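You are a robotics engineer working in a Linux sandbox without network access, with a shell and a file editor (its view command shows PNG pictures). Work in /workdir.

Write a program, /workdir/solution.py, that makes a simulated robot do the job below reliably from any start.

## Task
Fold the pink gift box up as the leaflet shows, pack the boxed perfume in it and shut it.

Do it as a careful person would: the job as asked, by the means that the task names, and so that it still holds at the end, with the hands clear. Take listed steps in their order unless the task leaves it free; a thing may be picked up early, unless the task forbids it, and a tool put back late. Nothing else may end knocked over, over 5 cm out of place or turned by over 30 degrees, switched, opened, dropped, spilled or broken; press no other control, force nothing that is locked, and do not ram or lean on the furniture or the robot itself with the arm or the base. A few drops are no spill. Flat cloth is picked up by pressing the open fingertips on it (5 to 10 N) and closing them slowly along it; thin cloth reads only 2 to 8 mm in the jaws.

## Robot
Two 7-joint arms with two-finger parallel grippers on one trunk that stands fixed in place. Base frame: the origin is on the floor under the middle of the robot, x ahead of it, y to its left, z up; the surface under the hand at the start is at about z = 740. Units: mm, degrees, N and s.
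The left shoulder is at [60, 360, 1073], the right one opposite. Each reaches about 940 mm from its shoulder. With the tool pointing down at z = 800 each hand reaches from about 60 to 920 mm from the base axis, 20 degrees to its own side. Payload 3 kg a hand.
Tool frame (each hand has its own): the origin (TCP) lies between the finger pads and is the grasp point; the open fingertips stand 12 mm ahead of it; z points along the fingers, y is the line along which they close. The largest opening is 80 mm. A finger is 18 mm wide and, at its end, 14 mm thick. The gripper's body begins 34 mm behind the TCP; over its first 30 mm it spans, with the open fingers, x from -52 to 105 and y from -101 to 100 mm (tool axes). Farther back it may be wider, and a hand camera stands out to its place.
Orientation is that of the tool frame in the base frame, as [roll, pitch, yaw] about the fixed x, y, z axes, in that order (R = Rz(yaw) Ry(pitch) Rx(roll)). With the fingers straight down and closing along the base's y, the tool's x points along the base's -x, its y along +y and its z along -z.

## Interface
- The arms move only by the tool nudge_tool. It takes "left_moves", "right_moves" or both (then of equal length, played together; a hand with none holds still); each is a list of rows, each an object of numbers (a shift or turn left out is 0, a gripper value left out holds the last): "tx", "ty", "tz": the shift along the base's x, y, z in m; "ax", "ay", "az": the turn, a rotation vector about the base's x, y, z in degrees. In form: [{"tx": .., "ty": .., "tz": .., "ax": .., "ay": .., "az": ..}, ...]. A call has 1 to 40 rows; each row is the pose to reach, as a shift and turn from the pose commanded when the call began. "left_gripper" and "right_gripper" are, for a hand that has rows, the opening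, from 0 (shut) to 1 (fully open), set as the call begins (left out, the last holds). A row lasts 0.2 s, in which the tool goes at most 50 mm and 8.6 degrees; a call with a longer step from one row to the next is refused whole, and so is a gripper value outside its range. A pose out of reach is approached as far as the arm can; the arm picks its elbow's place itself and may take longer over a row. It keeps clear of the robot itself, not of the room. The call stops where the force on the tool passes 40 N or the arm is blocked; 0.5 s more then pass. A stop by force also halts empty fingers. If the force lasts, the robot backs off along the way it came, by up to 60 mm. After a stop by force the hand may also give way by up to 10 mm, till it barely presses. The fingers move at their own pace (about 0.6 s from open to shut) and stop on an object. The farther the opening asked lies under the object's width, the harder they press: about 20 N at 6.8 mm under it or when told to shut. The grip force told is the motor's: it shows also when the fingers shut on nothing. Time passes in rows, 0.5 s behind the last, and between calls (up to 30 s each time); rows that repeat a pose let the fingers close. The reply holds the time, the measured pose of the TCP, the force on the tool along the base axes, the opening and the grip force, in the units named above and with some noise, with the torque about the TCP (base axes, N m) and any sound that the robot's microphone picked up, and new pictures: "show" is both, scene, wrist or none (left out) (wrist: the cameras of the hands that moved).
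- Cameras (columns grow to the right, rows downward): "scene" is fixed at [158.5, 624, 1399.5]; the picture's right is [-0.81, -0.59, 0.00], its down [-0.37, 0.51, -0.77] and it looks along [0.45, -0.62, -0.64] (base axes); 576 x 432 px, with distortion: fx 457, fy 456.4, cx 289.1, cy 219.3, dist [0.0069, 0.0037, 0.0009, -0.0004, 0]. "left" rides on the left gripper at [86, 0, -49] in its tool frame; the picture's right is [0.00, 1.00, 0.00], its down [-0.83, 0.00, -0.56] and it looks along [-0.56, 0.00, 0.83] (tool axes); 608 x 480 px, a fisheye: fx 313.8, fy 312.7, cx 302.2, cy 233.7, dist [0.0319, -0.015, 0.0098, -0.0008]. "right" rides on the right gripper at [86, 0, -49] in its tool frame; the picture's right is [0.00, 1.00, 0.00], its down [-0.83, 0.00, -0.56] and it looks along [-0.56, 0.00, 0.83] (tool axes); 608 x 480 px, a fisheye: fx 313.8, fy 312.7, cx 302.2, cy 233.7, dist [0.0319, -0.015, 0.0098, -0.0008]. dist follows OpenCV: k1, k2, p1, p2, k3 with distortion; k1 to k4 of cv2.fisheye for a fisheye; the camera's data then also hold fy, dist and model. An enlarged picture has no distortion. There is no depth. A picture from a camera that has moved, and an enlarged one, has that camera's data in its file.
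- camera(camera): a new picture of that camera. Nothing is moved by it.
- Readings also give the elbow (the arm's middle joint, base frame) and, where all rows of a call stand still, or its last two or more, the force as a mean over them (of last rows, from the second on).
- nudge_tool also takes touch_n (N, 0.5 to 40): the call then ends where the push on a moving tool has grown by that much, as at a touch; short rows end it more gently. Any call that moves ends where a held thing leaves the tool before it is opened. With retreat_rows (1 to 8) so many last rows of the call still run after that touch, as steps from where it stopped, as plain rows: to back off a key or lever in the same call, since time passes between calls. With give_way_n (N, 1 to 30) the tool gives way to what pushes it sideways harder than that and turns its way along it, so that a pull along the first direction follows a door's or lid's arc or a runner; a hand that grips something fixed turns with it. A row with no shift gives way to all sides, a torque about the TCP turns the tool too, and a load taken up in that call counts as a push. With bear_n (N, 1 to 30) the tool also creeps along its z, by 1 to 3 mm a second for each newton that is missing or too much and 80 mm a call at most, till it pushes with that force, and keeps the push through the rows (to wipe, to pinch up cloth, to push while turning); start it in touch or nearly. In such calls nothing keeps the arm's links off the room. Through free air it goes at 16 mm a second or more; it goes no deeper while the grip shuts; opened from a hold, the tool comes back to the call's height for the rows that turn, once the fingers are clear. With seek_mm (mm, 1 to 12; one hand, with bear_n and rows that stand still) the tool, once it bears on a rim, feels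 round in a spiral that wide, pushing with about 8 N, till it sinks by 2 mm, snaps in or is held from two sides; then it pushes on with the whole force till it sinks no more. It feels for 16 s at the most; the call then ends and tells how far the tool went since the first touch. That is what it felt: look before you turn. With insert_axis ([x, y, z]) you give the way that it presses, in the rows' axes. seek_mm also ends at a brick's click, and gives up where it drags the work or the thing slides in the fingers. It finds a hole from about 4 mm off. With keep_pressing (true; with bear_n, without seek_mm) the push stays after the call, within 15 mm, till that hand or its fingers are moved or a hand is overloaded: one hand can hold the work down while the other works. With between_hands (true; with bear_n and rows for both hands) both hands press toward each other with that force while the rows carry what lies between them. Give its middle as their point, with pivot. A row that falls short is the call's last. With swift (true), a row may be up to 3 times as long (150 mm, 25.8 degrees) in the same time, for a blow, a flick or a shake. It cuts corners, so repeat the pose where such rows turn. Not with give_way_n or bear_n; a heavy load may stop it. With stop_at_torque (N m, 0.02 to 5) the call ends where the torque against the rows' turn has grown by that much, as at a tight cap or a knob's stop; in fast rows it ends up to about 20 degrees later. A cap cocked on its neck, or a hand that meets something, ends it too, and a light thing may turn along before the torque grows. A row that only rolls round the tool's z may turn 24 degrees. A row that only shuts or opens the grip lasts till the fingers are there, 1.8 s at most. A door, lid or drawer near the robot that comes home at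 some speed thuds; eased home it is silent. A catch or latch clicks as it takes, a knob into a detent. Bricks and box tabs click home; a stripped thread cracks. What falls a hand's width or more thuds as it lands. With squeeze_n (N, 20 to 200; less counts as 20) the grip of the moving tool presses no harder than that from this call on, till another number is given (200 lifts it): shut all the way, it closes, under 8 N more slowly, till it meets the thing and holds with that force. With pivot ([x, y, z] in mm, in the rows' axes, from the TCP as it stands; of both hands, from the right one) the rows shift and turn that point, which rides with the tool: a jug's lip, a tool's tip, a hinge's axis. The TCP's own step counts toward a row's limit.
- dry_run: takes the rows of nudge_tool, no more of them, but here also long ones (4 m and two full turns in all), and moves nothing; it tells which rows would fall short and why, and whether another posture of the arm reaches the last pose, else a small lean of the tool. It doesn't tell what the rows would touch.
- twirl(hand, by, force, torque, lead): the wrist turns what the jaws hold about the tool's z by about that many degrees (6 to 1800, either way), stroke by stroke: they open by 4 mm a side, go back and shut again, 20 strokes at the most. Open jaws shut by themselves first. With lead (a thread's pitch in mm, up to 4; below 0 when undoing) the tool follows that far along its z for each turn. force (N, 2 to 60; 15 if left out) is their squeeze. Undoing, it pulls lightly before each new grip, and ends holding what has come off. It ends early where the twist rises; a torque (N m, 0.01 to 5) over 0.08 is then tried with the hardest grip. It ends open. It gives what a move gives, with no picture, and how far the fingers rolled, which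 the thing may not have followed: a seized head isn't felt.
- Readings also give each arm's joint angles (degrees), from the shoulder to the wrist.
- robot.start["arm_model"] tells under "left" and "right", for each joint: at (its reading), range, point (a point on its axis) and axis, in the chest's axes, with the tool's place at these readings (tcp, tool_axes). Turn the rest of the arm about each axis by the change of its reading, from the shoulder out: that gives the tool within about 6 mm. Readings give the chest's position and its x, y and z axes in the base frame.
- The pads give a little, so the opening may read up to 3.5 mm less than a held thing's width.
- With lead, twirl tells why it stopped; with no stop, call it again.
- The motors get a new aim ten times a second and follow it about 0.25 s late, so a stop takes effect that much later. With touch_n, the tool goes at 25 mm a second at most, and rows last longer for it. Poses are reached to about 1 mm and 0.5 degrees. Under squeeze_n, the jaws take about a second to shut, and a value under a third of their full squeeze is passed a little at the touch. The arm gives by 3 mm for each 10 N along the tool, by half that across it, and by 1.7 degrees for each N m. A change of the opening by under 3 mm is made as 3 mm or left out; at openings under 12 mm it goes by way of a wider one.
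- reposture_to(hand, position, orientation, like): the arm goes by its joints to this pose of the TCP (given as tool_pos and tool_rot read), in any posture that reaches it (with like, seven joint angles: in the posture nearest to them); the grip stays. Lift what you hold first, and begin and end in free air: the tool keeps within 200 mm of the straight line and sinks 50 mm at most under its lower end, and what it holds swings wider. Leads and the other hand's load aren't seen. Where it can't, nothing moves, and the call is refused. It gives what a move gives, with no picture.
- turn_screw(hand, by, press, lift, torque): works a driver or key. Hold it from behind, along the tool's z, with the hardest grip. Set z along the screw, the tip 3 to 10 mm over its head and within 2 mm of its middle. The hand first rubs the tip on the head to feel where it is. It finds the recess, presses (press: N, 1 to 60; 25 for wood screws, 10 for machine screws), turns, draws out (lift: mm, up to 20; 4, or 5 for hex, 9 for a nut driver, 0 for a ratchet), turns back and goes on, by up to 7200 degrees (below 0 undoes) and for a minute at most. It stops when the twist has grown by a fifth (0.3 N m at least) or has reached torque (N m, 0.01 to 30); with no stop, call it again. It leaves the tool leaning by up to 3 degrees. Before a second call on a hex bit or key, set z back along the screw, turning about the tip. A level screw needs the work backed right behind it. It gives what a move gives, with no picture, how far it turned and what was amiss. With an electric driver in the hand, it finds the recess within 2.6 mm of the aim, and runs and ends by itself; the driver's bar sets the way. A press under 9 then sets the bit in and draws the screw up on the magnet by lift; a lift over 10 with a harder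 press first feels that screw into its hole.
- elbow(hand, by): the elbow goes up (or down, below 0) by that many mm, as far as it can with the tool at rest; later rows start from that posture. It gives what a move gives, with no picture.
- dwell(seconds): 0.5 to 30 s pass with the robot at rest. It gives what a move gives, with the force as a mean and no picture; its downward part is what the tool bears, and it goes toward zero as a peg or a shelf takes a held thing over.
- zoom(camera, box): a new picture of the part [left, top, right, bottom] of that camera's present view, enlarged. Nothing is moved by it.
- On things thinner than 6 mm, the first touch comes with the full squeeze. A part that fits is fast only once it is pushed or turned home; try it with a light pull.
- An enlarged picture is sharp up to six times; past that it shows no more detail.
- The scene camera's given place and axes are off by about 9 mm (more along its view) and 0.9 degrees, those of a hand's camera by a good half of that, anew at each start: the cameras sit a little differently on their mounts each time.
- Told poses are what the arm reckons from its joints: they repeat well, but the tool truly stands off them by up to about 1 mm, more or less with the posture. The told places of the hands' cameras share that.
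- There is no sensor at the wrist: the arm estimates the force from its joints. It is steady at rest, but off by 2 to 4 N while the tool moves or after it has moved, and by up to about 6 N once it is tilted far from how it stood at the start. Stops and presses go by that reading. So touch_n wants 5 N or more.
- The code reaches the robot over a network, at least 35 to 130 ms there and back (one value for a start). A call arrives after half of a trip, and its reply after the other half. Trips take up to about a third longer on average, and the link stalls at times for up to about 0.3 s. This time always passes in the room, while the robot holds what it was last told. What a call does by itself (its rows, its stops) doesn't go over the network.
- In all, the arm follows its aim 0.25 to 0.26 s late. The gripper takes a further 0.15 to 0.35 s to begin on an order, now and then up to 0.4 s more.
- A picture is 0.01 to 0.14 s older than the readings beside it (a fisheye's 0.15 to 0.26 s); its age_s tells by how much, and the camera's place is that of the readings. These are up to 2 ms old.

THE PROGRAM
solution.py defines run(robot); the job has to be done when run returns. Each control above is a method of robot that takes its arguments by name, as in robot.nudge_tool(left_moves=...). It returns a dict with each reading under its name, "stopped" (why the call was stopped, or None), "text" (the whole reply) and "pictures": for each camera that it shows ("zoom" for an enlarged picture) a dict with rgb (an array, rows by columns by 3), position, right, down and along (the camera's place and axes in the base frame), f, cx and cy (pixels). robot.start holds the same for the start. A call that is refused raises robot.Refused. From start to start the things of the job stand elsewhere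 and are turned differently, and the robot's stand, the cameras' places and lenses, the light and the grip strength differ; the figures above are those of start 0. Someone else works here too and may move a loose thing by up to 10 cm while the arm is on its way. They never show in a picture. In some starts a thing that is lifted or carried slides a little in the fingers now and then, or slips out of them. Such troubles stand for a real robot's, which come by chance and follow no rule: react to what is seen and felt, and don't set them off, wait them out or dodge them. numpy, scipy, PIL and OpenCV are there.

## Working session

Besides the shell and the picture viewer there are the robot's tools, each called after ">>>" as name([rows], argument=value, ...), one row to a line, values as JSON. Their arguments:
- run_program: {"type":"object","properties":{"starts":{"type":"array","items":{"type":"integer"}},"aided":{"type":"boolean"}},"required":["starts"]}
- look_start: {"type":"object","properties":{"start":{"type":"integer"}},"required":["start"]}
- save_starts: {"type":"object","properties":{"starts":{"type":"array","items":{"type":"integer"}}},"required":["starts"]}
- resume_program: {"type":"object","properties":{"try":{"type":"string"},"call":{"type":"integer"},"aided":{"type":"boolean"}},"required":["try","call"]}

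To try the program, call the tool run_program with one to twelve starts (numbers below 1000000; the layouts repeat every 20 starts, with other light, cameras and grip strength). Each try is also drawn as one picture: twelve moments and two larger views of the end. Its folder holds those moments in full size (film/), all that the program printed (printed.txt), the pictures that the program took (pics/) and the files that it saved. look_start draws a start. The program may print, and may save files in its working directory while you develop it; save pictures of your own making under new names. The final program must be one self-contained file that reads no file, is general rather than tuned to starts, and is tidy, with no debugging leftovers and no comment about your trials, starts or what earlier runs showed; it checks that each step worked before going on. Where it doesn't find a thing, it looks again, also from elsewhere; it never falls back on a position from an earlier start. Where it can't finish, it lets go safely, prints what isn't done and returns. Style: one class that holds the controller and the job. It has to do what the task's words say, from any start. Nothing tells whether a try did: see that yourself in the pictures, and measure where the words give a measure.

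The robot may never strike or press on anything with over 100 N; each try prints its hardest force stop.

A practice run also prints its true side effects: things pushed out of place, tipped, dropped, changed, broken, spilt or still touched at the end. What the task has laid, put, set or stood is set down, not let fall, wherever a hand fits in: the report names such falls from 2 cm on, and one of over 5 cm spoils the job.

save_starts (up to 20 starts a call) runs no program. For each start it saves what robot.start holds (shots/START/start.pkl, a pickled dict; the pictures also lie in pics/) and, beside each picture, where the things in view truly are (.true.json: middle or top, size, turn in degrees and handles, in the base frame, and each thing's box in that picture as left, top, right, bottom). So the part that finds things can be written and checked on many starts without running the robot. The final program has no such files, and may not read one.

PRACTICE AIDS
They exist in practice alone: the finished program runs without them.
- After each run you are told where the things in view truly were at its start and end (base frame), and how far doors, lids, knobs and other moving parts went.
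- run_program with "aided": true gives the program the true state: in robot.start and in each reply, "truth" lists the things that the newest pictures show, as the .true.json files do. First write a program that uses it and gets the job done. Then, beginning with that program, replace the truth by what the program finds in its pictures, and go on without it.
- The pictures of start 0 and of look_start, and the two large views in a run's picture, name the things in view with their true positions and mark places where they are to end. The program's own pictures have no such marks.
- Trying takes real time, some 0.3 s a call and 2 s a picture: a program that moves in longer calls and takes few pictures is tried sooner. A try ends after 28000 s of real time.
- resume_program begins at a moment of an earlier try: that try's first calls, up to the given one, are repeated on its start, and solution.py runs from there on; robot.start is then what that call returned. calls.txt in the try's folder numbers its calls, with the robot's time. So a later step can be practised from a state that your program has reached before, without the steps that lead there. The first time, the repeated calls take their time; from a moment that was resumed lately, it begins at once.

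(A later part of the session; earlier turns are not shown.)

```bash
cd /workdir && cat src/e_fit.py src/dbg.py
```

```text
    # ------------------------------------------------------------------ pictures

    @staticmethod
    def prepare(picture, side):
        """Adds maps of the colours that matter, with the colour cast taken out by the table's wood."""
        smooth = cv2.GaussianBlur(picture['rgb'].astype(np.float32), (0, 0), 0.8) + 8
        red, blue = (np.log(smooth[..., index] / smooth[..., 1]) for index in (0, 2))
        table = (blue < -0.17) & (red > 0.03) & (red < 0.33)
        cast = [np.median(red[table]) - 0.18, 0, np.median(blue[table]) + 0.28] if table.mean() > 0.03 else [0, 0, 0]
        smooth, red, blue = smooth / np.exp(cast), red - cast[0], blue - cast[2]
        pink = np.clip((red + 0.65 * blue - 0.11) / 0.12, 0, 1) * (blue > -0.22) * (blue < 0.17)
        wood = (blue < -0.17) & (blue > -0.42) & (abs(red + 0.65 * blue) < 0.09)
        green = np.clip(-20 * red, 0, 1) * (blue < 0.15) * (smooth[..., 1] > 16)
        unprinted = partial(cv2.morphologyEx, op=cv2.MORPH_CLOSE, kernel=np.ones((7, 7)))
        return dict(picture, side=side, tones=np.log(np.moveaxis(smooth, 2, 0)), wood=wood * 1.0,
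                    pink=pink - wood, pink_shade=smooth @ [0.78, -1.41, 0.63],
                    green=unprinted(green - wood - pink), green_shade=unprinted(smooth @ [-1, 0.6, 0.4]))

    @staticmethod
    def sample(image, pixels):
        return map_coordinates(image, [pixels[..., 1], pixels[..., 0]], order=1)

    def camera(self, picture, mount=None):
        """The camera's place and axes, corrected for how it sits on its mount."""
        mount = self.mounts[picture['side']] if mount is None else mount
        axes = np.transpose([picture['right'], picture['down'], picture['along']])
        return picture['position'] + axes @ mount[:3], axes @ turn(mount[3:])

    def project(self, picture, points, mount=None):
        eye, axes = self.camera(picture, mount)
        x, y, z = np.moveaxis((points - eye) @ axes, -1, 0)
        off_axis = np.arctan2(np.hypot(x, y), z).clip(0, 1.6)
        scale = off_axis * np.polyval([*picture['dist'][::-1], 1], off_axis ** 2) / (np.hypot(x, y) + 1e-9)
        return np.stack([picture['cx'] + picture['f'] * scale * x, picture['cy'] + picture['fy'] * scale * y], -1)

    def find_edges(self, picture, colour, pixels, normals, reach):
        """How far along each normal the colour ends, and how clearly (0 to 1)."""
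        steps = np.arange(-reach - 3, reach + 3.1, 0.5)
        lines = pixels[:, None] + steps[:, None] * normals[:, None]
        shade = self.sample(picture[f'{colour}_shade'], lines)
        inside = self.sample(picture[colour], lines)[:, :-12] > (0.5 if colour == 'pink' else -np.inf)
        fall = (shade[:, 3:-9] - shade[:, 9:-3]).clip(0)
        best = np.argmax(fall * inside * np.exp(-0.5 * (steps[6:-6] / reach) ** 2), axis=1).clip(1, fall.shape[1] - 2)
        index = np.arange(len(best))
        before, peak, after = (fall[index, best + shift] for shift in (-1, 0, 1))
        offsets = steps[best + 6] + ((after - before) / (4 * (2 * peak - before - after).clip(1e-3))).clip(-0.5, 0.5)
        share = peak / np.maximum(abs(shade[index, best]), abs(shade[index, best + 12])).clip(12)
        return offsets, np.clip((share - 0.22) / 0.2, 0, 1) * inside[index, best] * (peak >= np.maximum(before, after))

    # ------------------------------------------------------------------ matching shapes to pictures

    @staticmethod
    def make_shape(colour, outlines, thickness, is_coloured, poses):
        """Convex slabs, given by their bounding planes and by points along their edges."""
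        planes, edges = [], []
        for part, outline in enumerate(outlines):
            corners = np.c_[outline, np.zeros(len(outline))]
            planes += [(0, 0, way, thickness / 2, part, True) for way in (-1, 1)]
            for start, end in zip(corners, np.roll(corners, -1, axis=0)):
                normal, half = np.cross(unit(end - start), [0, 0, 1]), np.array([0, 0, thickness / 2])
                planes.append((*normal, normal @ start, part, is_coloured(part, start, end)))
                for first, last in ((start + half, end + half), (start - half, end - half), (start - half, start + half)):
                    count = int(np.linalg.norm(last - first) / 6)
                    edges += [(*(first + (last - first) * (step + 0.5) / count), *unit(last - first), part)
                              for step in range(count)]
        planes, edges = np.array(planes), np.array(edges)
        return SimpleNamespace(colour=colour, poses=poses, normals=planes[:, :3], levels=planes[:, 3],
                               plane_parts=planes[:, 4].astype(int), coloured=np.r_[planes[:, 5], 0],
                               points=edges[:, :3], tangents=edges[:, 3:6], parts=edges[:, 6].astype(int))

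    @staticmethod
    def is_crease(part, start, end):
        name = list(PANELS)[part]
        return any(abs(np.cross([start, end] - np.r_[point, 0], [*axis, 0])).max() < 0.1
                   for child, (parent, point, axis, _) in PANELS.items() if parent and name in (child, parent))

    def panel_poses(self, values):
        """Each panel's turn and shift from the flat blank into the base frame, from the box's place and angles."""
        frames = self.panel_frames(dict(zip(PANELS, values[3:])))
        axes, shifts = (np.array([frames[name][item] for name in PANELS]) for item in (0, 1))
        spin = turn([0, 0, values[2]]) @ frames[self.resting][0].T
        return spin @ axes, (shifts - frames[self.resting][1]) @ spin.T + [*values[:2], TABLE_Z + CARD / 2]

    @staticmethod
    def carton_poses(values):
        axes = Rotation.from_euler('ZYX', values[2:5], degrees=True).as_matrix()
        return axes[None], np.array([[*values[:2], TABLE_Z + values[5]]])

    @staticmethod
    def edge_points(shape, values, chosen=slice(None)):
        axes, shifts = (item[shape.parts[chosen]] for item in shape.poses(values))
        return np.einsum('nij,nj->ni', axes, shape.points[chosen]) + shifts

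    def face_points(self, values):
        return np.array([axes @ point + shift
                         for (*_, outline), axes, shift in zip(PANELS.values(), *self.panel_poses(values))
                         for point in self.grid(200, 260, 20)
                         if cv2.pointPolygonTest(np.float32(outline), point[:2], False) > 0])

    def trace(self, picture, shape, values):
        """The edge points in sight: their numbers, pixels and normals, and at which the colour ends that way."""
        def first_hits(targets):
            slopes = normals @ (targets - eye).T + 1e-9
            ranges = gaps[:, None] / slopes
            entries = np.where(slopes < 0, ranges, 0)
            near = np.maximum.reduceat(entries, firsts)
            near[near > np.minimum.reduceat(np.where(slopes > 0, ranges, np.inf), firsts)] = np.inf
            nearest = near.min(axis=0)
            return np.where(nearest < np.inf, np.argmax(entries == nearest, axis=0), -1)

        eye = self.camera(picture)[0]
        axes, shifts = shape.poses(values)
        firsts = np.flatnonzero(np.diff(shape.plane_parts, prepend=-1))
        normals = np.einsum('nij,nj->ni', axes[shape.plane_parts], shape.normals)
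        gaps = shape.levels + np.sum(normals * (shifts[shape.plane_parts] - eye), axis=1)
        points = self.edge_points(shape, values)
        pixel_size = np.linalg.norm(points - eye, axis=1, keepdims=True) / picture['f']
        across = unit(np.cross(points - eye, np.einsum('nij,nj->ni', axes[shape.parts], shape.tangents))) * pixel_size
        close = np.array([first_hits(points + way * across) for way in (-0.01, 0.01)])
        pixels = self.project(picture, points)
        framed = np.all((pixels > 8) & (pixels < np.subtract(picture['wood'].shape[::-1], 9)), axis=1)
        chosen = np.flatnonzero((close[0] != close[1]) & framed)
        wide = np.array([first_hits(points[chosen] + way * across[chosen]) for way in (-2, 2)])
        colours = shape.coloured[wide]
        ending = (colours[0] != colours[1]) & np.all(colours == shape.coloured[close[:, chosen]], axis=0)
        shown = ending | colours.all(axis=0) & (np.sum(normals[wide[0]] * normals[wide[1]], axis=1) < 0.7)
        ways = np.where(colours[0, :, None], across[chosen], -across[chosen])
        outward_normals = unit(self.project(picture, points[chosen] + ways) - pixels[chosen])
        return chosen[shown], pixels[chosen][shown], outward_normals[shown], ending[shown]

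    def fit(self, pictures, shape, guess, spreads, reaches, calibrate=False):
        """Draws a shape's edges on to those in the pictures. Returns its values and the share of edges found."""
        def pixels_at(picture, tried, chosen):
            mount = tried[-12:].reshape(2, 6)[int(picture['side'] == RIGHT)]
            return self.project(picture, self.edge_points(shape, tried[:-12], chosen), mount)

        values = np.r_[guess, self.mounts[LEFT], self.mounts[RIGHT]]
        likely = np.r_[guess, np.zeros(12)]
        spreads = np.r_[spreads, np.tile(MOUNT_SPREADS, 2) * calibrate]
        free = np.flatnonzero(spreads)
        for reach in reaches:
            rows = []
            for picture in pictures:
                *traced, ending = self.trace(picture, shape, values[:-12])
                chosen, pixels, normals = (item[ending] for item in traced)
                slopes = [np.sum((pixels_at(picture, values + nudge, chosen) - pixels) * normals, axis=1) / 0.01
                          for nudge in 0.01 * np.eye(len(values))[free]]
                rows.append(np.column_stack([*self.find_edges(picture, shape.colour, pixels, normals, reach), *slopes]))
            offsets, clarity, *slopes = np.vstack(rows).T
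            slopes, change = np.array(slopes), np.zeros(len(free))
            for tolerance in np.linspace(reach, reach / 2, 6):
                weights = clarity / (1 + ((offsets - change @ slopes) / tolerance) ** 2) ** 2 / (1.5 + reach / 3) ** 2
                change = np.linalg.solve(weights * slopes @ slopes.T + np.diag(spreads[free] ** -2),
                                         weights * slopes @ offsets + (likely - values)[free] / spreads[free] ** 2)
            values[free] += change
            self.mounts = dict(zip(SIDES, values[-12:].reshape(2, 6)))
        return values[:-12].copy(), np.sum(clarity * (abs(offsets - change @ slopes) < 1.5)) / max(len(offsets), 25)

    def likeness(self, pictures, values, gap):
        """Scores a pose of the box by the pink that it covers and by the edges that the pictures show or lack."""
        total = 0.0
        for picture in pictures:
            corners = np.int32(8 * self.project(picture, self.edge_points(self.blank, values)))
            covered = np.zeros(picture['pink'].shape, np.uint8)
            for part in range(len(PANELS)):
                cv2.fillConvexPoly(covered, cv2.convexHull(corners[self.blank.parts == part]), 1, shift=3)
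            total += picture['pink'][covered > 0].sum() / 60
            _, pixels, normals, ending = self.trace(picture, self.blank, values)
            beside = np.array([pixels - gap * normals, pixels + gap * normals])
            inside, outside = self.sample(picture['pink'], beside)
            contrast = np.linalg.norm([np.subtract(*self.sample(tone, beside)) for tone in picture['tones']], axis=0)
            edge = np.clip(contrast / (0.2 + gap / 50), 0, 1)
            total += np.sum(np.where(ending, inside * np.where(inside > 0, edge - 0.5, 0.7),
                                     np.minimum(inside, outside).clip(0) * (edge - 0.4) * (gap < 4) / 2))
        return total

    def search(self, pictures, colour, points, middle, reach, turns, weights=1):
        """The place (x, y, yaw) within reach of `middle` where most of a body's points show its colour."""
        shifts = self.grid(reach, reach, 2.5 + reach / 20)[:, None] + [*middle[:2], 0]
        scores = np.array([sum(self.sample(picture[colour], self.project(picture, points @ turn([0, 0, yaw]).T + shifts))
                               * weights for picture in pictures).sum(axis=1) for yaw in turns])
        best_turn, best_shift = np.unravel_index(scores.argmax(), scores.shape)
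        return np.array([*shifts[best_shift, 0, :2], turns[best_turn]])

    def search_box(self, pictures, values, reach, turns):
        points = self.face_points(np.r_[0, 0, 0, values[3:]])
        return np.r_[self.search(pictures, 'pink', points, values, reach, values[2] + turns), values[3:]]

    def match_box(self, pictures, values):
        """Fits the box's place and angles, trying every way that a crease just bent may have come to rest."""
        for gap, reaches in ((7, (14, 9, 6)), (2.5, (5, 3, 3))):
            for name, expected in self.bent.items():
                angles = dict(zip(PANELS, values[3:]))
                tries = [(np.r_[values[:3], list({**angles, **fold}.values())], abs(fold[name] - expected) / 20)
                         for fold in self.folds(name, 0.6 * gap)]
                values = max(tries, key=lambda tried: self.likeness(pictures, tried[0], gap) - tried[1])[0]
            spreads = np.r_[15, 15, 6, 4 * np.isin(list(PANELS), list(self.loose))]
            values, share = self.fit(pictures, self.blank, values, spreads, reaches)
        return values, share

    @staticmethod
    def folds(name, step):
        """The ways a crease may stand. A side wall may be straight, rolled and sprung back, or locked."""
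        if 'outer' not in name:
            return [{name: angle} for angle in np.arange(105 if 'wing' in name else 92, -90 * (name == 'lid') - 4, -step)]
        names = name, name.replace('outer wall', 'wall top'), name.replace('outer', 'inner')
        shapes = [(angle, *rest) for angle in np.arange(0, 80, step) for rest in ((0, 0), (40, 63))] + [(90, 90, 90)]
        return [dict(zip(names, shape)) for shape in shapes]

    def match_perfume(self, pictures, middle, reach):
        """The perfume's best fitting pose within reach of a point, and the share of its edges that are found."""
        points = self.grid(72, 36, 9) + [0, 0, TABLE_Z + PERFUME[2]]
        weights = np.where(np.all(abs(points[:, :2]) < np.divide(PERFUME[:2], 2), axis=1), 1, -0.3)
        spot = self.search(pictures, 'green', points[::2], middle, reach, np.arange(0, 180, 15.0), weights[::2])
        x, y, yaw = self.search(pictures, 'green', points, spot, 18, spot[2] + np.arange(-15, 16, 3), weights)
        fits = [self.fit_perfume(pictures, [x + along * cos(yaw), y + along * sin(yaw), yaw, *posture],
                                 (20, 20, 15, 1, 0, 2), (14, 9, 6, 4, 3))
                for posture in POSTURES for along in range(-24, 25, 8)]
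        return max(fits, key=lambda fit: fit[1] - 0.25 * sin(fit[0][4]))

    def fit_perfume(self, pictures, guess, spreads, reaches):
        values, share = self.fit(pictures, self.carton, guess, spreads, reaches)
        (axes,), (middle,) = self.carton_poses(values)
        body = self.grid(45, 12, 6) @ axes.T + middle
        green = max(self.sample(picture['green'], self.project(picture, body)).mean() for picture in pictures)
        return values, share * np.interp(green, [-0.5, 0, 0.3], [0, 0.75, 1])

    @staticmethod
    def grid(x, y, step):
        return np.mgrid[-x:x + 0.1:step, -y:y + 0.1:step, :1].reshape(3, -1).T

import pickle, sys, inspect
SHORT={'front wall':'F','back wall':'B','lid':'LID','tuck flap':'TUCK','left front ear':'lfe','right front ear':'rfe','left back ear':'lbe','right back ear':'rbe','left outer wall':'lo','right outer wall':'ro','left wall top':'lt','right wall top':'rt','left inner wall':'li','right inner wall':'ri','left lid wing':'lw','right lid wing':'rw'}
def fm(v,n=0): return ','.join(f'{x+0:.{n}f}' for x in v)
def trueplace(now):
    M={'pink gift box':('centre',(0,0)),'front wall':('pivot',(0.15,-54)),'back wall':('pivot',(-0.1,54)),'left outer wall':('pivot',(-88.3,-0.3)),'right outer wall':('pivot',(88.25,0.05)),'inside':('top',(-0.1,3.9))}
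    t=now.get('pink gift box',{}).get('tilt',0) or 0
    a=[(p[0],-54+(p[1]+54)*cos(t)) for n,(k,p) in M.items() if n in now];b=[now[n][k][:2] for n,(k,p) in M.items() if n in now]
    for n,p,par in (('left wall top',(-146.2,-0.5),'left outer wall'),('right wall top',(146.3,0.2),'right outer wall'),('lid',(-0.3,111.9),'back wall')):
        if n in now and par in now and t<2: p0=np.array(M[par][1]);a.append(p0+(np.array(p)-p0)*cos(now[par]['now']));b.append(now[n]['pivot'][:2])
    if len(a)<3: return None
    a=np.array(a);b=np.array(b);a0=a-a.mean(0);b0=b-b.mean(0)
    y=np.degrees(np.arctan2((a0[:,0]*b0[:,1]-a0[:,1]*b0[:,0]).sum(),(a0*b0).sum()))
    return np.r_[b.mean(0)-turn([0,0,y])[:2,:2]@a.mean(0),y]
class Spy:
    """logs every call"""
    def __init__(s,robot): s.r=robot;s.start=robot.start;s.Refused=robot.Refused;s.n=0;s.T={};s.now={};s.f=open('log.txt','w');s.note(robot.start)
    def note(s,r):
        s.now={t['name'].replace('pink gift box ',''):t for t in r.get('truth') or []};s.T.update(s.now)
    def say(s,*a): print(*a,file=s.f,flush=True)
    def __getattr__(s,name):
        def call(**k):
            st=[f for f in inspect.stack(0)[1:8] if f.function not in('move','send','go','fly','grip','wait','call','picture','<listcomp>','<genexpr>','bear')]
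            tag=f'{st[0].function}:{st[0].lineno}';s.n+=1
            if hasattr(s.r,'tag'): s.r.tag=(tag,'fly' in [f.function for f in inspect.stack(0)[1:5]] or st[0].function in('stand_by','swing'))
            r=getattr(s.r,name)(**k);s.note(r);c=s.c
            if name=='camera' or st[0].function=='pictures': return r
            o=f'[{s.n}] {tag} t={r["clock"]:.0f}'
            for h in SIDES.values():
                if h+'_moves' in k or k.get('hand')==h or name=='dwell' or (LEFT if h=='left' else RIGHT) in c.holds:
                    B=c.box_axes().T;o+=f' {h[0].upper()}'
                    if h+'_moves' in k or name!='nudge_tool': o+=f" p={fm(B@(np.array(r[h+'_tool_pos'])-[*c.place[:2],740]))} o={r[h+'_opening']:.1f}"
                    o+=f" F={fm(B@r[h+'_wrist_force'])}"
            if name=='reposture_to': o+=f" q={fm(r[k['hand']+'_joint angles'])} asked={fm(k['like'])}"
            if 'bear_n' in k: o+=f" bear={k['bear_n']}"
            if r['stopped']: o+=' STOP '+r['stopped'].replace('the force on the tool passed its limit','').split('(the read')[0][:170]
            if name=='elbow': o+=f" by={k['by']:.0f} q={fm(r[k['hand']+'_joint angles'])}"
            if 'short' in r['text'] or 'reach' in r['text'].split('clock')[0]: o+=' TEXT '+r['text'].split('clock')[0][:300]
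            if r.get('heard'): o+=f" HEARD {r['heard']}"
            o+=' | '+' '.join(f'{v}={s.now[n]["now"]:.0f}' for n,v in SHORT.items() if n in s.now and abs(s.now[n]['now'])>2.5 and abs(s.now[n]['now']-90)>1.5)
            p=trueplace(s.now)
            if p is not None: o+=f' | d={fm(np.r_[c.box_axes()[:2,:2].T@(p-c.place)[:2],p[2]-c.place[2]])}'+(f" tilt={s.now['pink gift box']['tilt']}" if s.now.get('pink gift box',{}).get('tilt') else '')
            s.say(o);return r
        return call
class Dev(GiftBoxPacker):
    STOP=None
    def __init__(s,robot):
        spy=Spy(robot);spy.c=s;super().__init__(spy);s.rec=[];s.shots=[];s.seen={};s.q=[]
    def attempt(s,step,again):
        name=getattr(step,'func',step).__name__+str(getattr(step,'args',''))
        if s.STOP and name.startswith(s.STOP): raise SystemExit
        s.stepname=name;s.robot.say('##',name,again);ok=super().attempt(step,again)
        s.robot.say('   q',*[f"{h[0]} {fm(s.reading[h+'_joint angles'])} sw={s.arm(sd,s.reading[h+'_joint angles'])[3]:.0f}" for sd,h in SIDES.items()],'place',fm(s.place))
        if not ok: print('FAILED',name,again,'call',s.robot.n);s.robot.say('## FAILED')
        return ok
    def pictures(s,sides):
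        s.wait(0.5);out=[]
        for side in sides:
            reading={k:v for k,v in s.reading.items() if k not in('pictures','truth','text')}
            r=s.robot.camera(camera=SIDES[side]);s.seen.update(s.robot.now);s.shots.append(dict(n=s.robot.n,side=side,reading=reading))
            out.append(s.prepare(r['pictures'][SIDES[side]],side) if r.get('pictures') else None)
        return out
    def record(s,kind,**k):
        s.rec.append(dict(kind=kind,step=s.stepname,shots=s.shots,truth=s.seen,holds=dict(s.holds),after=s.prior(),q=s.q,**k));seen=s.seen;s.shots=[];s.seen={};q=s.q;s.q=[]
        pickle.dump(s.rec,open('looks.pkl','wb'))
        o=f'   {kind}#{len(s.rec)-1} q={fm(q,2)}';p=trueplace(seen)
        if kind!='perfume':
            o+=f' place={fm(s.place,1)} '+' '.join(f'{SHORT[n]}={s.angles[n]:.0f}'+(f'/{seen[n]["now"]:.0f}' if n in seen else '') for n in SHORT if n in k.get('bent',()) or n in seen and abs(s.angles[n]-seen[n]['now'])>7)
            if p is not None: o+=f' err={fm(np.r_[s.box_axes()[:2,:2].T@(s.place-p)[:2],s.place[2]-p[2]],1)}'
        if kind!='look' and s.perfume is not None:
            o+=f' perfume={fm(s.perfume)}';t=seen.get('boxed perfume')
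            if t: o+=f" true={fm(t['centre'])},{t['yaw']},{t.get('tilt')}"
            if s.holds.get(RIGHT)=='perfume': o+=f' underside={fm(s.underside)}'
        if kind=='survey' and s.bench is not None: o+=f' bench={fm(s.bench)} work={fm(s.work_place)} parking={fm(s.parking)} mounts {fm(s.mounts[-1],1)} {fm(s.mounts[1],1)}'
        s.robot.say(o)
    def prior(s): return dict(place=s.place.copy(),angles=dict(s.angles),loose=set(s.loose),perfume=None if s.perfume is None else s.perfume.copy(),mounts={k:v.copy() for k,v in s.mounts.items()})
    def recorded(s,kind,f,*a,**k):
        prior=s.prior();bent=dict(s.bent)
        try: return f(*a,**k)
        finally: s.record(kind,prior=prior,bent=bent,resting=s.resting)
    def match_box(s,*a): r=super().match_box(*a);s.q.append(r[1]);return r
    def match_perfume(s,*a): n=len(s.q);r=super().match_perfume(*a);s.q[n:]=[r[1]];return r
    def fit_perfume(s,*a): r=super().fit_perfume(*a);s.q.append(r[1]);return r
    def fit(s,*a,**k):
        r=super().fit(*a,**k)
        if k: s.q.append(r[1])
        return r
    def survey(s): return s.recorded('survey',super().survey)
    def look(s,*a,**k): return s.recorded('look',super().look,*a,**k)
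    def look_for_perfume(s): return s.recorded('perfume',super().look_for_perfume)
    def look_in_hand(s): return s.recorded('perfume',super().look_in_hand)
def run(robot):
    try: Dev(robot).run()
    except SystemExit: pass
```

```bash
cd /workdir && for d in runs/045_start*; do echo "== $d"; grep -n -E "STOP|FAILED" $d/log.txt | grep -v "left the tool" | cut -c1-260; done
```

```text
== runs/045_start26
64:[77] slide:582 t=130 L p=-176,1,15 o=0.0 F=-0,-1,3 R p=174,3,15 o=0.0 F=1,-0,2 STOP stopped in row 2 (right hand):  at 40 N  | F=29 | d=-1,3,-0
== runs/045_start30
225:[241] press:415 t=440 L p=-85,1,28 o=9.9 F=-1,1,1 R F=3,-0,1 bear=24 STOP stopped in row 9 (left hand):  at 40 N  HEARD click, click | lt=85 rt=88 li=95 | d=0,1,0
309:## FAILED
319:[339] grasp_perfume:660 t=604 L F=1,1,21 R p=4,3,42 o=61.9 F=2,-2,5 STOP stopped in row 10 (right hand): the force on the tool changed by as much as was asked; the commanded pose now lies on the row's line, as far along as the tool got | B=87 LID=-63 lt=95
326:## FAILED
== runs/045_start31
== runs/045_start32
== runs/045_start34
59:[72] slide:580 t=119 L p=-176,1,16 o=0.0 F=-3,-1,-0 R p=175,-0,16 o=0.0 F=2,1,-0 STOP stopped in row 9 (left hand):  at 40 N  | B=46 | d=0,-0,-0
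67:## FAILED
== runs/045_start38
70:[86] slide:580 t=135 L p=-175,0,16 o=0.0 F=0,1,0 R p=176,0,16 o=0.0 F=1,-2,2 STOP stopped in row 9 (left hand):  at 40 N  | B=46 | d=0,-0,-0
78:## FAILED
201:[219] press:416 t=387 L p=-52,-55,44 o=3.0 F=-1,1,0 R p=86,1,29 o=10.3 F=1,-2,1 STOP stopped (right hand):  at 40 N  | B=82 lfe=84 lbe=81 rt=67 ri=112 | d=1,-1,0
== runs/045_start39
191:[205] press:415 t=370 L F=-1,2,-1 R p=85,0,29 o=9.5 F=3,-3,1 bear=24 STOP stopped in row 3 (right hand):  at 40 N  | B=82 lfe=85 lbe=82 rt=69 ri=111 | d=-1,-1,-0
== runs/045_start44
48:## FAILED
```

```bash
cd /workdir && sed -n 52,75p runs/045_start34/log.txt | cut -c1-220; echo; sed -n 62,85p runs/045_start38/log.txt | cut -c1-220; echo; sed -n 58,72p runs/045_start26/log.txt | cut -c1-220; echo; grep -h "slide:580" runs/045_start*/log.txt | cut -c1-150
```

```text
[63] release:642 t=106 R p=30,-18,89 o=79.9 F=-1,0,-0 | F=29 B=46 | d=-0,-5,1
[64] stand_by:861 t=109 L p=-202,-8,231 o=79.9 F=1,-1,2 R p=199,-7,232 o=79.9 F=-2,1,-0 |  | d=-1,-5,1
   look#9 q=0.59 place=412.9,75.1,-96.9 F=28 B=47 err=-0.2,0.4,0.1
   q l -97,53,110,151,-54,67,-20 sw=52 r -80,37,115,150,-41,55,10 sw=35 place 413,75,-97
## bring_to_work_place 0
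[68] slide:574 t=115 L p=-174,-0,182 o=0.0 F=-3,1,1 R p=174,-1,182 o=32.0 F=1,1,0 |  | d=0,-0,-0
   look#10 q=0.46,0.47 place=412.5,75.1,-96.9  err=-0.2,0.1,0.1
[72] slide:580 t=119 L p=-176,1,16 o=0.0 F=-3,-1,-0 R p=175,-0,16 o=0.0 F=2,1,-0 STOP stopped in row 9 (left hand):  at 40 N  | B=46 | d=0,-0,-0
[73] let_go:695 t=121 R p=175,-0,16 o=20.2 F=2,1,-1 | B=46 | d=0,1,-0
[74] let_go:697 t=124 R p=176,-0,270 o=20.2 F=0,1,-1 | F=29 B=46 | d=0,1,-0
[75] stand_by:861 t=126 R p=198,-2,231 o=79.9 F=1,-0,0 | F=29 B=46 | d=1,1,-0
[76] let_go:695 t=127 L p=-176,1,16 o=20.2 F=-4,-2,0 | F=29 B=46 | d=1,1,-0
[77] let_go:697 t=130 L p=-176,0,270 o=20.2 F=-2,-3,-1 |  | d=1,1,-0
[78] stand_by:861 t=132 L p=-202,-3,232 o=79.9 F=-2,1,0 |  | d=1,1,-0
   q l -99,51,111,152,-53,65,-19 sw=50 r -81,34,116,150,-38,53,7 sw=32 place 413,75,-97
## FAILED
## bring_to_work_place 1
   look#11 q=0.63 place=413.2,74.5,-97.1  err=-0.1,0.1,0.1
[82] slide:574 t=134 L p=-174,-0,182 o=0.0 F=-3,-2,1 R p=175,-1,182 o=40.0 F=-0,1,-0 |  | d=0,-0,-0
   look#12 q=0.54 place=413.0,74.6,-97.1  err=-0.1,-0.1,0.1
[86] slide:580 t=138 L p=-175,0,15 o=0.0 F=-2,-2,8 R p=175,0,15 o=0.0 F=3,1,8 | B=46 | d=-0,0,-0
[87] slide:582 t=143 L p=-181,72,15 o=0.0 F=-3,-8,11 R p=166,121,15 o=0.0 F=1,-3,9 | B=43 | d=-6,85,4
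[88] slide:584 t=144 L p=-175,8,53 o=0.0 F=-2,-2,-1 R p=176,14,53 o=0.0 F=1,1,-1 | B=43 | d=0,-2,-3
[89] slide:574 t=146 L p=-176,0,182 o=0.0 F=-2,-3,-1 R p=175,1,182 o=0.0 F=-0,-0,0 |  | d=0,-2,-3

[76] stand_by:866 t=120 R p=250,-20,301 o=79.9 F=0,-0,-0 | F=29 B=46 | d=0,-4,1
[77] swing:886 t=124 R p=250,-19,303 o=79.9 F=-0,-1,-0 q=-85,51,120,144,-45,74,2 asked=-85,51,120,145,-45,73,2 | F=29 B=46 | d=0,-4,1
[78] stand_by:868 t=125 R p=200,-21,232 o=79.9 F=2,-0,0 |  | d=1,-4,0
   look#11 q=0.54 place=449.4,68.0,-93.4 F=28 B=46 err=0.0,0.3,0.2
   q l -95,51,109,149,-54,66,-16 sw=51 r -73,42,106,145,-48,60,7 sw=42 place 449,68,-93
## bring_to_work_place 0
[82] slide:574 t=130 L p=-175,-0,182 o=0.0 F=-2,0,-0 R p=174,-0,182 o=37.8 F=1,-2,0 |  | d=-0,-0,-0
   look#12 q=0.44,0.43 place=449.1,68.4,-93.5  err=-0.4,0.0,0.1
[86] slide:580 t=135 L p=-175,0,16 o=0.0 F=0,1,0 R p=176,0,16 o=0.0 F=1,-2,2 STOP stopped in row 9 (left hand):  at 40 N  | B=46 | d=0,-0,-0
[87] let_go:695 t=136 R p=176,0,16 o=20.0 F=1,-1,2 | B=46 | d=0,-0,0
[88] let_go:697 t=140 R p=176,-0,270 o=20.0 F=-0,-2,-0 | F=29 B=46 | d=0,-0,-0
[89] stand_by:861 t=141 R p=200,-20,231 o=79.9 F=-0,-0,1 | F=29 B=46 | d=0,-0,-0
[90] let_go:695 t=143 L p=-175,0,16 o=20.0 F=0,2,-0 | F=29 B=46 | d=0,-0,-0
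[91] let_go:697 t=146 L p=-175,-0,270 o=20.0 F=-1,1,-0 |  | d=0,-0,-0
[92] stand_by:861 t=148 L p=-200,-20,232 o=79.9 F=0,1,-0 |  | d=0,-0,-0
   q l -96,50,110,150,-53,65,-16 sw=49 r -74,40,107,145,-47,59,6 sw=40 place 449,68,-93
## FAILED
## bring_to_work_place 1
   look#13 q=0.56 place=449.3,67.9,-93.5  err=0.1,0.2,0.1
[96] slide:574 t=150 L p=-175,0,182 o=0.0 F=-0,1,0 R p=175,0,182 o=39.7 F=1,-2,1 |  | d=-0,-0,-0
   look#14 q=0.49,0.50 place=449.2,67.9,-93.6  err=0.1,0.1,0.0
[100] slide:580 t=155 L p=-174,-1,15 o=0.0 F=-4,-0,12 R p=175,-1,15 o=0.0 F=2,-2,10 | B=46 | d=-0,-0,-0
[101] slide:582 t=158 L p=-180,43,15 o=0.0 F=-1,-4,12 R p=169,67,15 o=0.0 F=2,-6,8 | B=44 | d=-5,52,3
[102] slide:584 t=159 L p=-175,5,51 o=0.0 F=0,1,-0 R p=175,7,53 o=0.0 F=0,-1,-0 | B=44 | d=-0,2,-0

   look#9 q=0.60 place=391.7,64.1,-92.8 F=28 B=46 err=0.3,-1.2,0.1
   q l -96,55,111,152,-55,68,-12 sw=53 r -77,44,110,149,-48,60,8 sw=43 place 392,64,-93
## bring_to_work_place 0
[72] slide:574 t=125 L p=-174,-0,182 o=0.0 F=3,1,-0 R p=175,0,182 o=41.3 F=1,-1,-0 |  | d=-0,1,-0
   look#10 q=0.46,0.47 place=391.8,64.2,-92.8  err=0.2,-1.2,0.1
[76] slide:580 t=130 L p=-175,-0,15 o=0.0 F=-1,-1,7 R p=175,0,15 o=0.0 F=3,-2,12 | B=47 | d=-1,1,-0
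[77] slide:582 t=130 L p=-176,1,15 o=0.0 F=-0,-1,3 R p=174,3,15 o=0.0 F=1,-0,2 STOP stopped in row 2 (right hand):  at 40 N  | F=29 | d=-1,3,-0
[78] slide:584 t=132 L p=-176,1,55 o=0.0 F=0,1,-3 R p=175,3,55 o=0.0 F=1,0,1 | B=46 | d=-1,3,-0
[79] slide:574 t=133 L p=-176,0,182 o=0.0 F=-1,1,-1 R p=175,-0,182 o=0.0 F=0,-0,-1 |  | d=-1,3,-0
   look#11 q=0.49,0.47 place=394.1,64.9,-93.1  err=0.2,-1.2,0.1
[83] slide:580 t=137 L p=-174,-0,15 o=0.0 F=-2,-1,10 R p=175,0,15 o=0.0 F=3,-2,9 | B=46 | d=-0,1,-0
[84] slide:582 t=140 L p=-194,56,15 o=0.0 F=1,-5,10 R p=154,77,16 o=0.0 F=2,-6,9 | B=44 | d=-18,57,2
[85] slide:584 t=142 L p=-176,6,52 o=0.0 F=-0,-1,-2 R p=173,9,52 o=0.0 F=-0,-1,-0 | B=44 | d=-0,-2,-1
[86] slide:574 t=143 L p=-174,-1,182 o=0.0 F=1,0,-0 R p=175,0,182 o=0.0 F=0,-1,-1 |  | d=-0,-2,-1
   look#12 q=0.44,0.44 place=451.5,79.7,-90.7  err=0.6,-1.6,0.1

[38] slide:580 t=53 L p=-45,170,15 o=0.0 F=-2,1,9 R p=155,-0,15 o=0.0 F=3,-1,10 |  | d=-0,1,0
[76] slide:580 t=130 L p=-175,-0,15 o=0.0 F=-1,-1,7 R p=175,0,15 o=0.0 F=3,-2,12 | B=47 | d=-1,1,-0
[83] slide:580 t=137 L p=-174,-0,15 o=0.0 F=-2,-1,10 R p=175,0,15 o=0.0 F=3,-2,9 | B=46 | d=-0,1,-0
[38] slide:580 t=54 L p=-44,170,15 o=0.0 F=-4,1,5 R p=156,1,16 o=0.0 F=0,-7,9 |  | d=1,0,-0
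[46] slide:580 t=70 L p=-45,170,15 o=0.0 F=-3,-1,8 R p=155,1,15 o=0.0 F=1,-3,8 |  | d=1,1,-0
[38] slide:580 t=51 L p=-45,170,16 o=0.0 F=-2,-2,8 R p=155,0,15 o=0.0 F=2,0,8 |  | d=-0,-1,0
[44] slide:580 t=58 L p=-45,170,15 o=0.0 F=-1,-2,8 R p=155,0,15 o=0.0 F=0,-1,6 |  | d=-1,-0,-0
[52] slide:580 t=74 L p=-44,171,15 o=0.0 F=-4,-2,7 R p=155,1,15 o=0.0 F=3,-2,7 |  | d=-0,-0,-0
[86] slide:580 t=137 L p=-175,-0,15 o=0.0 F=-2,-2,10 R p=175,0,15 o=0.0 F=3,-1,9 | B=46 | d=0,0,0
[38] slide:580 t=51 L p=-155,0,15 o=0.0 F=-2,-4,9 R p=45,170,15 o=0.0 F=4,1,5 |  | d=0,-0,-0
[72] slide:580 t=119 L p=-176,1,16 o=0.0 F=-3,-1,-0 R p=175,-0,16 o=0.0 F=2,1,-0 STOP stopped in row 9 (left hand):  at 40 N  | B=46 | d=0,-0,-0
[86] slide:580 t=138 L p=-175,0,15 o=0.0 F=-2,-2,8 R p=175,0,15 o=0.0 F=3,1,8 | B=46 | d=-0,0,-0
[41] slide:580 t=54 L p=-46,170,15 o=0.0 F=-3,-5,9 R p=156,0,16 o=0.0 F=5,0,13 |  | d=0,-0,-0
[49] slide:580 t=67 L p=-45,171,15 o=0.0 F=-3,-1,9 R p=155,0,15 o=0.0 F=3,-3,11 |  | d=0,-0,0
[86] slide:580 t=135 L p=-175,0,16 o=0.0 F=0,1,0 R p=176,0,16 o=0.0 F=1,-2,2 STOP stopped in row 9 (left hand):  at 40 N  | B=46 | d=0,-0,-0
[100] slide:580 t=155 L p=-174,-1,15 o=0.0 F=-4,-0,12 R p=175,-1,15 o=0.0 F=2,-2,10 | B=46 | d=-0,-0,-0
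[38] slide:580 t=50 L p=-156,1,15 o=0.0 F=-1,-3,9 R p=44,170,15 o=0.0 F=2,-5,8 |  | d=0,0,-0
[75] slide:580 t=121 L p=-176,-1,15 o=0.0 F=-1,-2,9 R p=175,0,15 o=0.0 F=3,-5,9 | B=46 | d=0,0,0
[38] slide:580 t=54 L p=-44,170,15 o=0.0 F=-1,-1,9 R p=155,-0,15 o=0.0 F=3,-1,7 |  | d=-0,0,-0
```

```bash
cd /workdir && sed -n 25,75p runs/045_start44/log.txt | cut -c1-220; echo; sed -n 288,345p runs/045_start30/log.txt | cut -c1-220
```

```text
## square_blank 0
[34] slide:574 t=50 L p=-45,171,182 o=0.0 F=0,-0,-1 R p=156,0,182 o=0.0 F=1,0,-1 |  | d=-1,0,-0
   look#6 q=0.62 place=484.8,163.6,-66.7  err=0.2,-0.1,0.2
[38] slide:580 t=54 L p=-44,170,15 o=0.0 F=-1,-1,9 R p=155,-0,15 o=0.0 F=3,-1,7 |  | d=-0,0,-0
[39] slide:582 t=58 L p=85,157,15 o=0.0 F=-5,2,10 R p=219,-67,15 o=0.0 F=-2,2,7 |  | d=72,-18,-15
[40] slide:582 t=60 L p=137,147,15 o=0.0 F=-4,3,9 R p=240,-92,15 o=0.0 F=-1,4,7 |  | d=100,-26,-20
[41] slide:584 t=62 L p=-25,174,52 o=0.0 F=-1,-0,-1 R p=164,-6,52 o=0.0 F=1,0,-0 |  | d=9,-0,3
[42] slide:574 t=64 L p=-44,170,182 o=0.0 F=-0,2,-1 R p=153,0,182 o=0.0 F=-0,0,-1 |  | d=9,-0,3
   look#7 q=0.62 place=499.7,60.3,-87.0  err=0.2,0.0,0.2
   q l -36,70,82,97,-71,80,-32 sw=69 r -47,52,85,128,-61,64,-18 sw=52 place 500,60,-87
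## lift_walls 0
[46] tip_blank_up:201 t=69 L p=-171,201,142 o=30.0 F=0,1,1 R p=10,-86,82 o=79.9 F=-0,-0,-1 |  | d=-0,-0,-0
[47] press:561 t=71 R p=10,-86,15 o=79.9 F=5,-3,16 |  | d=-0,-0,-0
[48] press:562 t=73 R p=10,-86,15 o=79.9 F=7,-4,24 bear=24 |  | d=-0,-0,-0
[49] tip_blank_up:206 t=75 L p=-111,231,12 o=30.0 F=-0,-1,6 R F=7,-3,24 |  | d=-0,-0,-0
[50] tip_blank_up:208 t=77 L p=-95,234,13 o=29.2 F=-6,5,0 R F=6,-3,24 |  | d=1,1,-1
[51] tip_blank_up:211 t=80 L p=-89,24,288 o=30.0 F=0,2,2 R F=4,-0,24 |  | d=4,2,-3 tilt=2
[52] tip_blank_up:212 t=84 L p=-89,24,288 o=30.0 F=1,2,2 R p=10,-84,15 o=79.9 F=4,-1,25 |  | d=4,2,-3 tilt=2
[53] tip_blank_up:213 t=87 L p=-129,202,139 o=30.0 F=-0,-0,2 R F=4,-1,25 |  | d=4,2,-3 tilt=2
[54] tip_blank_up:214 t=89 L p=-206,200,180 o=79.9 F=1,-1,1 R F=4,-1,24 |  | d=4,2,-2 tilt=2
   look#8 q=0.81 place=503.1,57.3,-89.5 F=3/2 err=-0.5,1.0,-0.0
[57] release:642 t=94 R p=10,-89,85 o=79.9 F=2,2,0 | F=4 | d=-0,-3,1
   q l -66,80,83,107,-54,59,33 sw=78 r -13,46,61,125,-60,47,84 sw=39 place 503,57,-90
## FAILED
## lift_walls 1
[58] stand_by:861 t=96 L p=-200,-20,233 o=79.9 F=-1,2,1 | F=4 | d=-0,-3,1
[59] stand_by:861 t=99 R p=201,-20,232 o=79.9 F=-0,0,0 | F=4 | d=-0,-3,1
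   look#9 q=0.67 place=500.0,57.1,-88.5  err=0.3,-0.1,0.2
[63] tip_blank_up:201 t=103 L p=-170,199,141 o=30.3 F=-1,1,0 R p=10,-86,83 o=79.9 F=1,1,-1 | F=4 | d=-0,0,-0
[64] press:561 t=105 R p=10,-86,15 o=79.9 F=5,-0,15 | F=3 | d=-0,0,-0 tilt=3
[65] press:562 t=107 R p=10,-86,15 o=79.9 F=8,-2,23 bear=24 | F=3 | d=-0,0,-0 tilt=3
[66] tip_blank_up:206 t=109 L p=-112,232,12 o=30.3 F=-1,0,4 R F=7,-1,23 | F=3 | d=-1,0,-0 tilt=3
[67] tip_blank_up:208 t=111 L p=-97,234,13 o=29.6 F=-5,3,1 R F=7,-1,23 | F=3 | d=1,1,-1 tilt=3
[68] tip_blank_up:211 t=115 L p=-92,25,287 o=29.6 F=-6,2,-3 R F=6,3,25 | F=70 B=6 TUCK=-6 | d=6,3,-4 tilt=70
[69] tip_blank_up:212 t=118 L p=-92,25,287 o=29.6 F=-6,2,-2 R p=10,-84,16 o=79.9 F=6,3,25 | F=70 B=6 TUCK=-6 | d=6,3,-4 tilt=70
[70] tip_blank_up:213 t=121 L p=-129,203,139 o=30.3 F=0,1,-0 R F=5,4,23 | F=20 | d=5,3,-4 tilt=20
[71] tip_blank_up:214 t=123 L p=-207,200,181 o=79.5 F=-0,-1,-1 R F=5,4,23 | F=20 | d=5,3,-4 tilt=20
   look#10 q=0.62 place=504.3,54.1,-92.1 F=20/20 err=-1.9,0.7,-0.1
[74] lift_back_wall:228 t=127 L p=-34,237,114 o=79.5 F=-1,-2,0 R F=4,4,23 | F=20 | d=2,-1,0 tilt=20
[75] release:642 t=129 R p=13,-90,84 o=79.9 F=-0,0,0 | F=29 | d=1,-4,1 tilt=16
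[76] press:561 t=131 R p=29,-17,17 o=79.9 F=2,4,12 | F=29 B=16 LID=12 | d=1,-4,2
[77] press:562 t=133 R p=29,-17,17 o=79.9 F=5,0,22 bear=20 | F=29 B=16 LID=12 | d=1,-4,2
[78] lift_back_wall:231 t=135 L p=-33,30,218 o=79.5 F=-0,-0,1 R F=6,1,22 | F=29 B=94 LID=9 | d=1,-4,2
[79] lift_back_wall:232 t=138 L p=-33,29,218 o=79.9 F=-1,-0,-0 R p=29,-17,17 o=79.9 F=4,1,19 | F=29 B=94 LID=9 | d=1,-4,2
[80] lift_back_wall:233 t=142 L p=-134,213,147 o=79.5 F=0,-2,1 R F=4,1,19 | F=29 B=46 | d=1,-4,2
[81] release:642 t=144 R p=30,-19,88 o=79.9 F=-0,2,-1 | F=29 B=46 | d=1,-4,2
[82] stand_by:861 t=148 L p=-201,-20,233 o=79.5 F=0,2,0 R p=200,-19,233 o=79.9 F=-0,0,0 |  | d=1,-4,2
   look#11 q=0.61 place=499.9,53.3,-90.3 F=29 B=46 err=0.4,-0.0,0.2
   q l -87,43,103,142,-49,61,-18 sw=43 r -68,41,98,137,-48,61,-1 sw=42 place 500,53,-90
## bring_to_work_place 0
[86] slide:574 t=153 L p=-175,-1,182 o=0.0 F=-0,1,0 R p=175,-1,181 o=45.1 F=1,0,-1 |  | d=-0,0,-0

   q l -60,60,58,138,54,36,25 sw=52 r -66,43,98,137,-49,62,-1 sw=44 place 491,69,-90
## pack_perfume 0
[303] grasp_perfume:652 t=559 L F=2,-1,19 R p=370,10,142 o=75.7 F=0,-1,-1 | LID=-55 TUCK=74 lt=95 rt=88 li=85 ri=92 lw=94 | d=2,1,-0
   perfume#32 q=0.70 perfume=501,-301,90,0,0,15 true=502,-302,756,-90.0,0
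[306] grasp_perfume:652 t=561 L F=3,-1,20 R p=369,10,72 o=75.7 F=1,1,-1 | LID=-55 TUCK=74 lt=95 rt=88 li=85 ri=92 lw=94 | d=2,1,-0
   perfume#33 q=0.74 perfume=501,-300,90,-0,0,14 true=502,-302,756,-90.0,0
[309] grasp_perfume:660 t=565 L F=1,-2,20 R p=369,10,28 o=75.7 F=0,0,0 | LID=-55 TUCK=74 lt=95 rt=88 li=85 ri=92 lw=94 | d=1,1,0
[310] grasp_perfume:661 t=569 L F=3,-1,20 R p=370,11,27 o=44.7 F=1,0,0 | LID=-55 TUCK=74 lt=95 rt=88 li=85 ri=92 lw=94 | d=1,1,0
   perfume#34 q=0.70 perfume=500,-300,-90,0,0,14 true=501,-302,756,-90.0,0 underside=-1,1,29
[313] carry:673 t=573 L F=2,-1,20 R p=154,-40,102 o=44.7 F=1,-0,-2 | lt=95 rt=88 li=85 ri=92 lw=94 | d=1,1,0
   perfume#35 q=0.74 perfume=451,-85,-90,0,0,89 true=451,-87,830,-90.0,0 underside=-1,0,29
[316] carry:675 t=575 L F=3,-0,20 R p=153,-40,101 o=44.7 F=1,0,-2 | lt=95 rt=88 li=85 ri=92 lw=94 | d=1,1,0
[317] carry:673 t=578 L F=2,-0,20 R p=1,3,100 o=44.7 F=2,-2,-2 | LID=-55 lt=95 rt=88 li=85 ri=92 lw=94 rw=92 | d=1,1,0
   perfume#36 q=0.71 perfume=493,68,-90,-1,0,87 true=493,66,830,-90.0,0 underside=-1,1,30
[320] carry:675 t=580 L F=2,0,20 R p=1,3,102 o=44.7 F=2,-2,-2 | LID=-55 lt=95 rt=88 li=85 ri=92 lw=94 rw=92 | d=1,1,0
[321] set_down:683 t=584 L F=2,0,19 R p=1,3,32 o=44.7 F=1,1,1 | LID=-82 lt=95 rt=88 li=85 ri=92 | d=1,1,0
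[322] set_down:684 t=585 L F=2,1,20 R p=1,2,32 o=56.7 F=1,-3,2 | B=88 LID=-80 lt=95 rt=88 li=85 ri=92 | d=1,1,0
[323] set_down:685 t=587 L F=2,1,19 R p=2,-20,146 o=56.7 F=1,-0,-1 | LID=-55 lt=95 rt=88 li=85 ri=92 lw=94 rw=92 | d=1,1,0
[324] stand_by:861 t=588 L F=2,1,20 R p=90,-19,232 o=79.8 F=1,-1,1 | LID=-55 lt=95 rt=88 li=85 ri=92 lw=94 rw=92 | d=1,1,0
   perfume#37 q=0.42 perfume=498,90,90,0,0,16 true=494,66,759,-90.0,0
   q l -60,60,58,138,54,36,25 sw=52 r -40,52,90,124,-57,70,12 sw=54 place 491,69,-90
## FAILED
## pack_perfume 1
[327] stand_by:861 t=591 L F=3,3,20 R p=200,-20,232 o=79.8 F=-0,-1,-1 | LID=-55 lt=95 rt=88 li=85 ri=92 lw=94 | d=1,1,0
   look#38 q=0.72 place=491.4,69.4,-89.7  err=-1.8,-0.3,0.1
[330] stand_by:861 t=594 L F=3,2,20 R p=90,-20,232 o=79.8 F=1,-2,-1 | LID=-55 lt=95 rt=88 li=85 ri=92 lw=94 rw=92 | d=2,0,0
   perfume#39 q=0.41 perfume=498,91,90,-0,0,16 true=494,66,759,-90.0,0
[333] grasp_perfume:652 t=597 L F=2,1,21 R p=-21,7,142 o=62.1 F=1,-0,-0 | LID=-55 TUCK=73 lt=95 rt=88 li=85 ri=92 lw=94 rw=92 | d=2,1,0
   perfume#40 q=0.67 perfume=494,70,90,0,0,17 true=494,67,759,-90.0,0
[336] grasp_perfume:652 t=599 L F=1,1,21 R p=-1,2,72 o=62.1 F=-1,-2,0 | LID=-55 lt=95 rt=88 li=85 ri=92 | d=2,1,0
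   perfume#41 q=0.60 perfume=494,65,90,-0,0,17 true=494,67,759,-90.0,0
[339] grasp_perfume:660 t=604 L F=1,1,21 R p=4,3,42 o=61.9 F=2,-2,5 STOP stopped in row 10 (right hand): the force on the tool changed by as much as was asked; the commanded pose now lies on the row's line, as far along 
[340] let_go:695 t=610 L F=1,2,21 R p=4,1,43 o=74.4 F=0,-3,4 | F=84 B=83 rt=88 ri=92 lw=94 | d=1,1,1
[341] let_go:697 t=613 L F=4,2,20 R p=5,1,269 o=80.1 F=1,0,-1 | LID=-55 lt=95 rt=88 li=86 ri=92 lw=94 | d=1,1,1
[342] stand_by:861 t=615 L F=3,2,20 R p=200,-19,232 o=80.1 F=1,-2,0 | LID=-55 lt=95 rt=88 li=85 ri=92 lw=94 | d=1,1,1
[343] release:637 t=616 L p=-160,-10,126 o=56.9 F=-2,2,2 | LID=-55 TUCK=73 lt=95 rt=88 li=85 lw=94 rw=92 | d=0,1,1
[344] stand_by:861 t=617 L p=-252,-0,202 o=80.1 F=-2,1,-2 | TUCK=73 lt=95 rt=88 li=85 ri=92 lw=94 rw=92 | d=0,1,1
   q l -87,35,68,140,46,65,40 sw=32 r -62,54,98,135,-58,70,4 sw=56 place 491,69,-90
## FAILED
## pack_perfume 2
   look#42 q=0.62 place=492.6,70.5,-89.2  err=-1.5,-0.2,-0.0
[348] hold_rim:620 t=621 L p=-97,-8,81 o=57.2 F=-1,1,1 | LID=-55 TUCK=73 lt=95 rt=88 li=85 ri=92 lw=94 | d=2,0,0
[349] hold_rim:622 t=622 L p=-97,-8,72 o=57.2 F=-1,2,5 | LID=-55 TUCK=73 lt=95 rt=88 li=85 ri=92 lw=94 | d=2,0,0
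[350] hold_rim:623 t=624 L p=-96,-8,70 o=57.2 F=-3,1,19 bear=20 | LID=-55 TUCK=73 lt=94 rt=88 li=86 ri=92 lw=94 | d=2,0,0
   look#43 q=0.74 place=492.4,70.1,-89.3  err=-1.4,-0.3,-0.2
[353] stand_by:861 t=627 L F=-2,0,19 R p=90,-20,232 o=80.1 F=1,1,-1 | LID=-55 TUCK=73 lt=94 rt=88 li=86 ri=92 lw=94 rw=92 | d=1,0,0
   perfume#44 q=0.42 perfume=495,70,91,-0,0,16 true=495,67,759,-89.0,0
   q l -60,60,57,138,54,37,25 sw=51 r -40,51,90,124,-56,69,11 sw=53 place 492,70,-89
## shut_lid 0
[356] stand_by:861 t=630 L F=-2,0,19 R p=200,-20,232 o=80.1 F=1,-1,-0 | LID=-55 TUCK=73 lt=94 rt=88 li=86 ri=92 lw=94 | d=1,0,0
   look#45 q=0.79 place=492.4,70.0,-89.4  err=-1.4,-0.3,-0.2
[359] raise_lid:528 t=634 L F=-3,-0,19 R p=-1,167,114 o=40.0 F=1,-0,-0 | LID=-55 TUCK=73 lt=94 rt=88 li=86 lw=94 rw=92 | d=2,0,0
[360] raise_lid:529 t=638 L F=-4,-0,22 R p=1,3,134 o=40.0 F=3,0,-0 | LID=44 TUCK=73 lt=94 rt=88 li=86 ri=92 lw=94 rw=92 | d=2,0,0
[361] raise_lid:530 t=640 L p=-97,-8,70 o=57.2 F=-3,-1,19 R p=0,3,134 o=40.0 F=3,-1,0 | LID=44 TUCK=73 lt=94 rt=88 li=86 ri=92 lw=94 rw=92 | d=2,0,0
[362] raise_lid:531 t=642 L F=-2,0,21 R p=1,75,235 o=40.0 F=0,-0,-0 | LID=7 TUCK=73 lt=94 rt=88 li=86 ri=92 lw=94 rw=92 | d=2,0,0
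[363] stand_by:861 t=645 L F=-2,0,21 R p=200,-21,232 o=80.1 F=0,-0,0 | LID=7 TUCK=73 lt=94 rt=88 li=86 ri=92 lw=94 rw=92 | d=2,0,0
   look#46 q=0.63 place=492.0,69.6,-89.4 LID=6/7 err=-1.3,-0.7,-0.2
[366] tuck_lid:543 t=649 L F=-2,1,18 R p=-1,25,159 o=80.1 F=1,-1,1 | LID=7 TUCK=73 lt=94 rt=88 li=86 ri=92 lw=94 rw=92 | d=1,0,0
```

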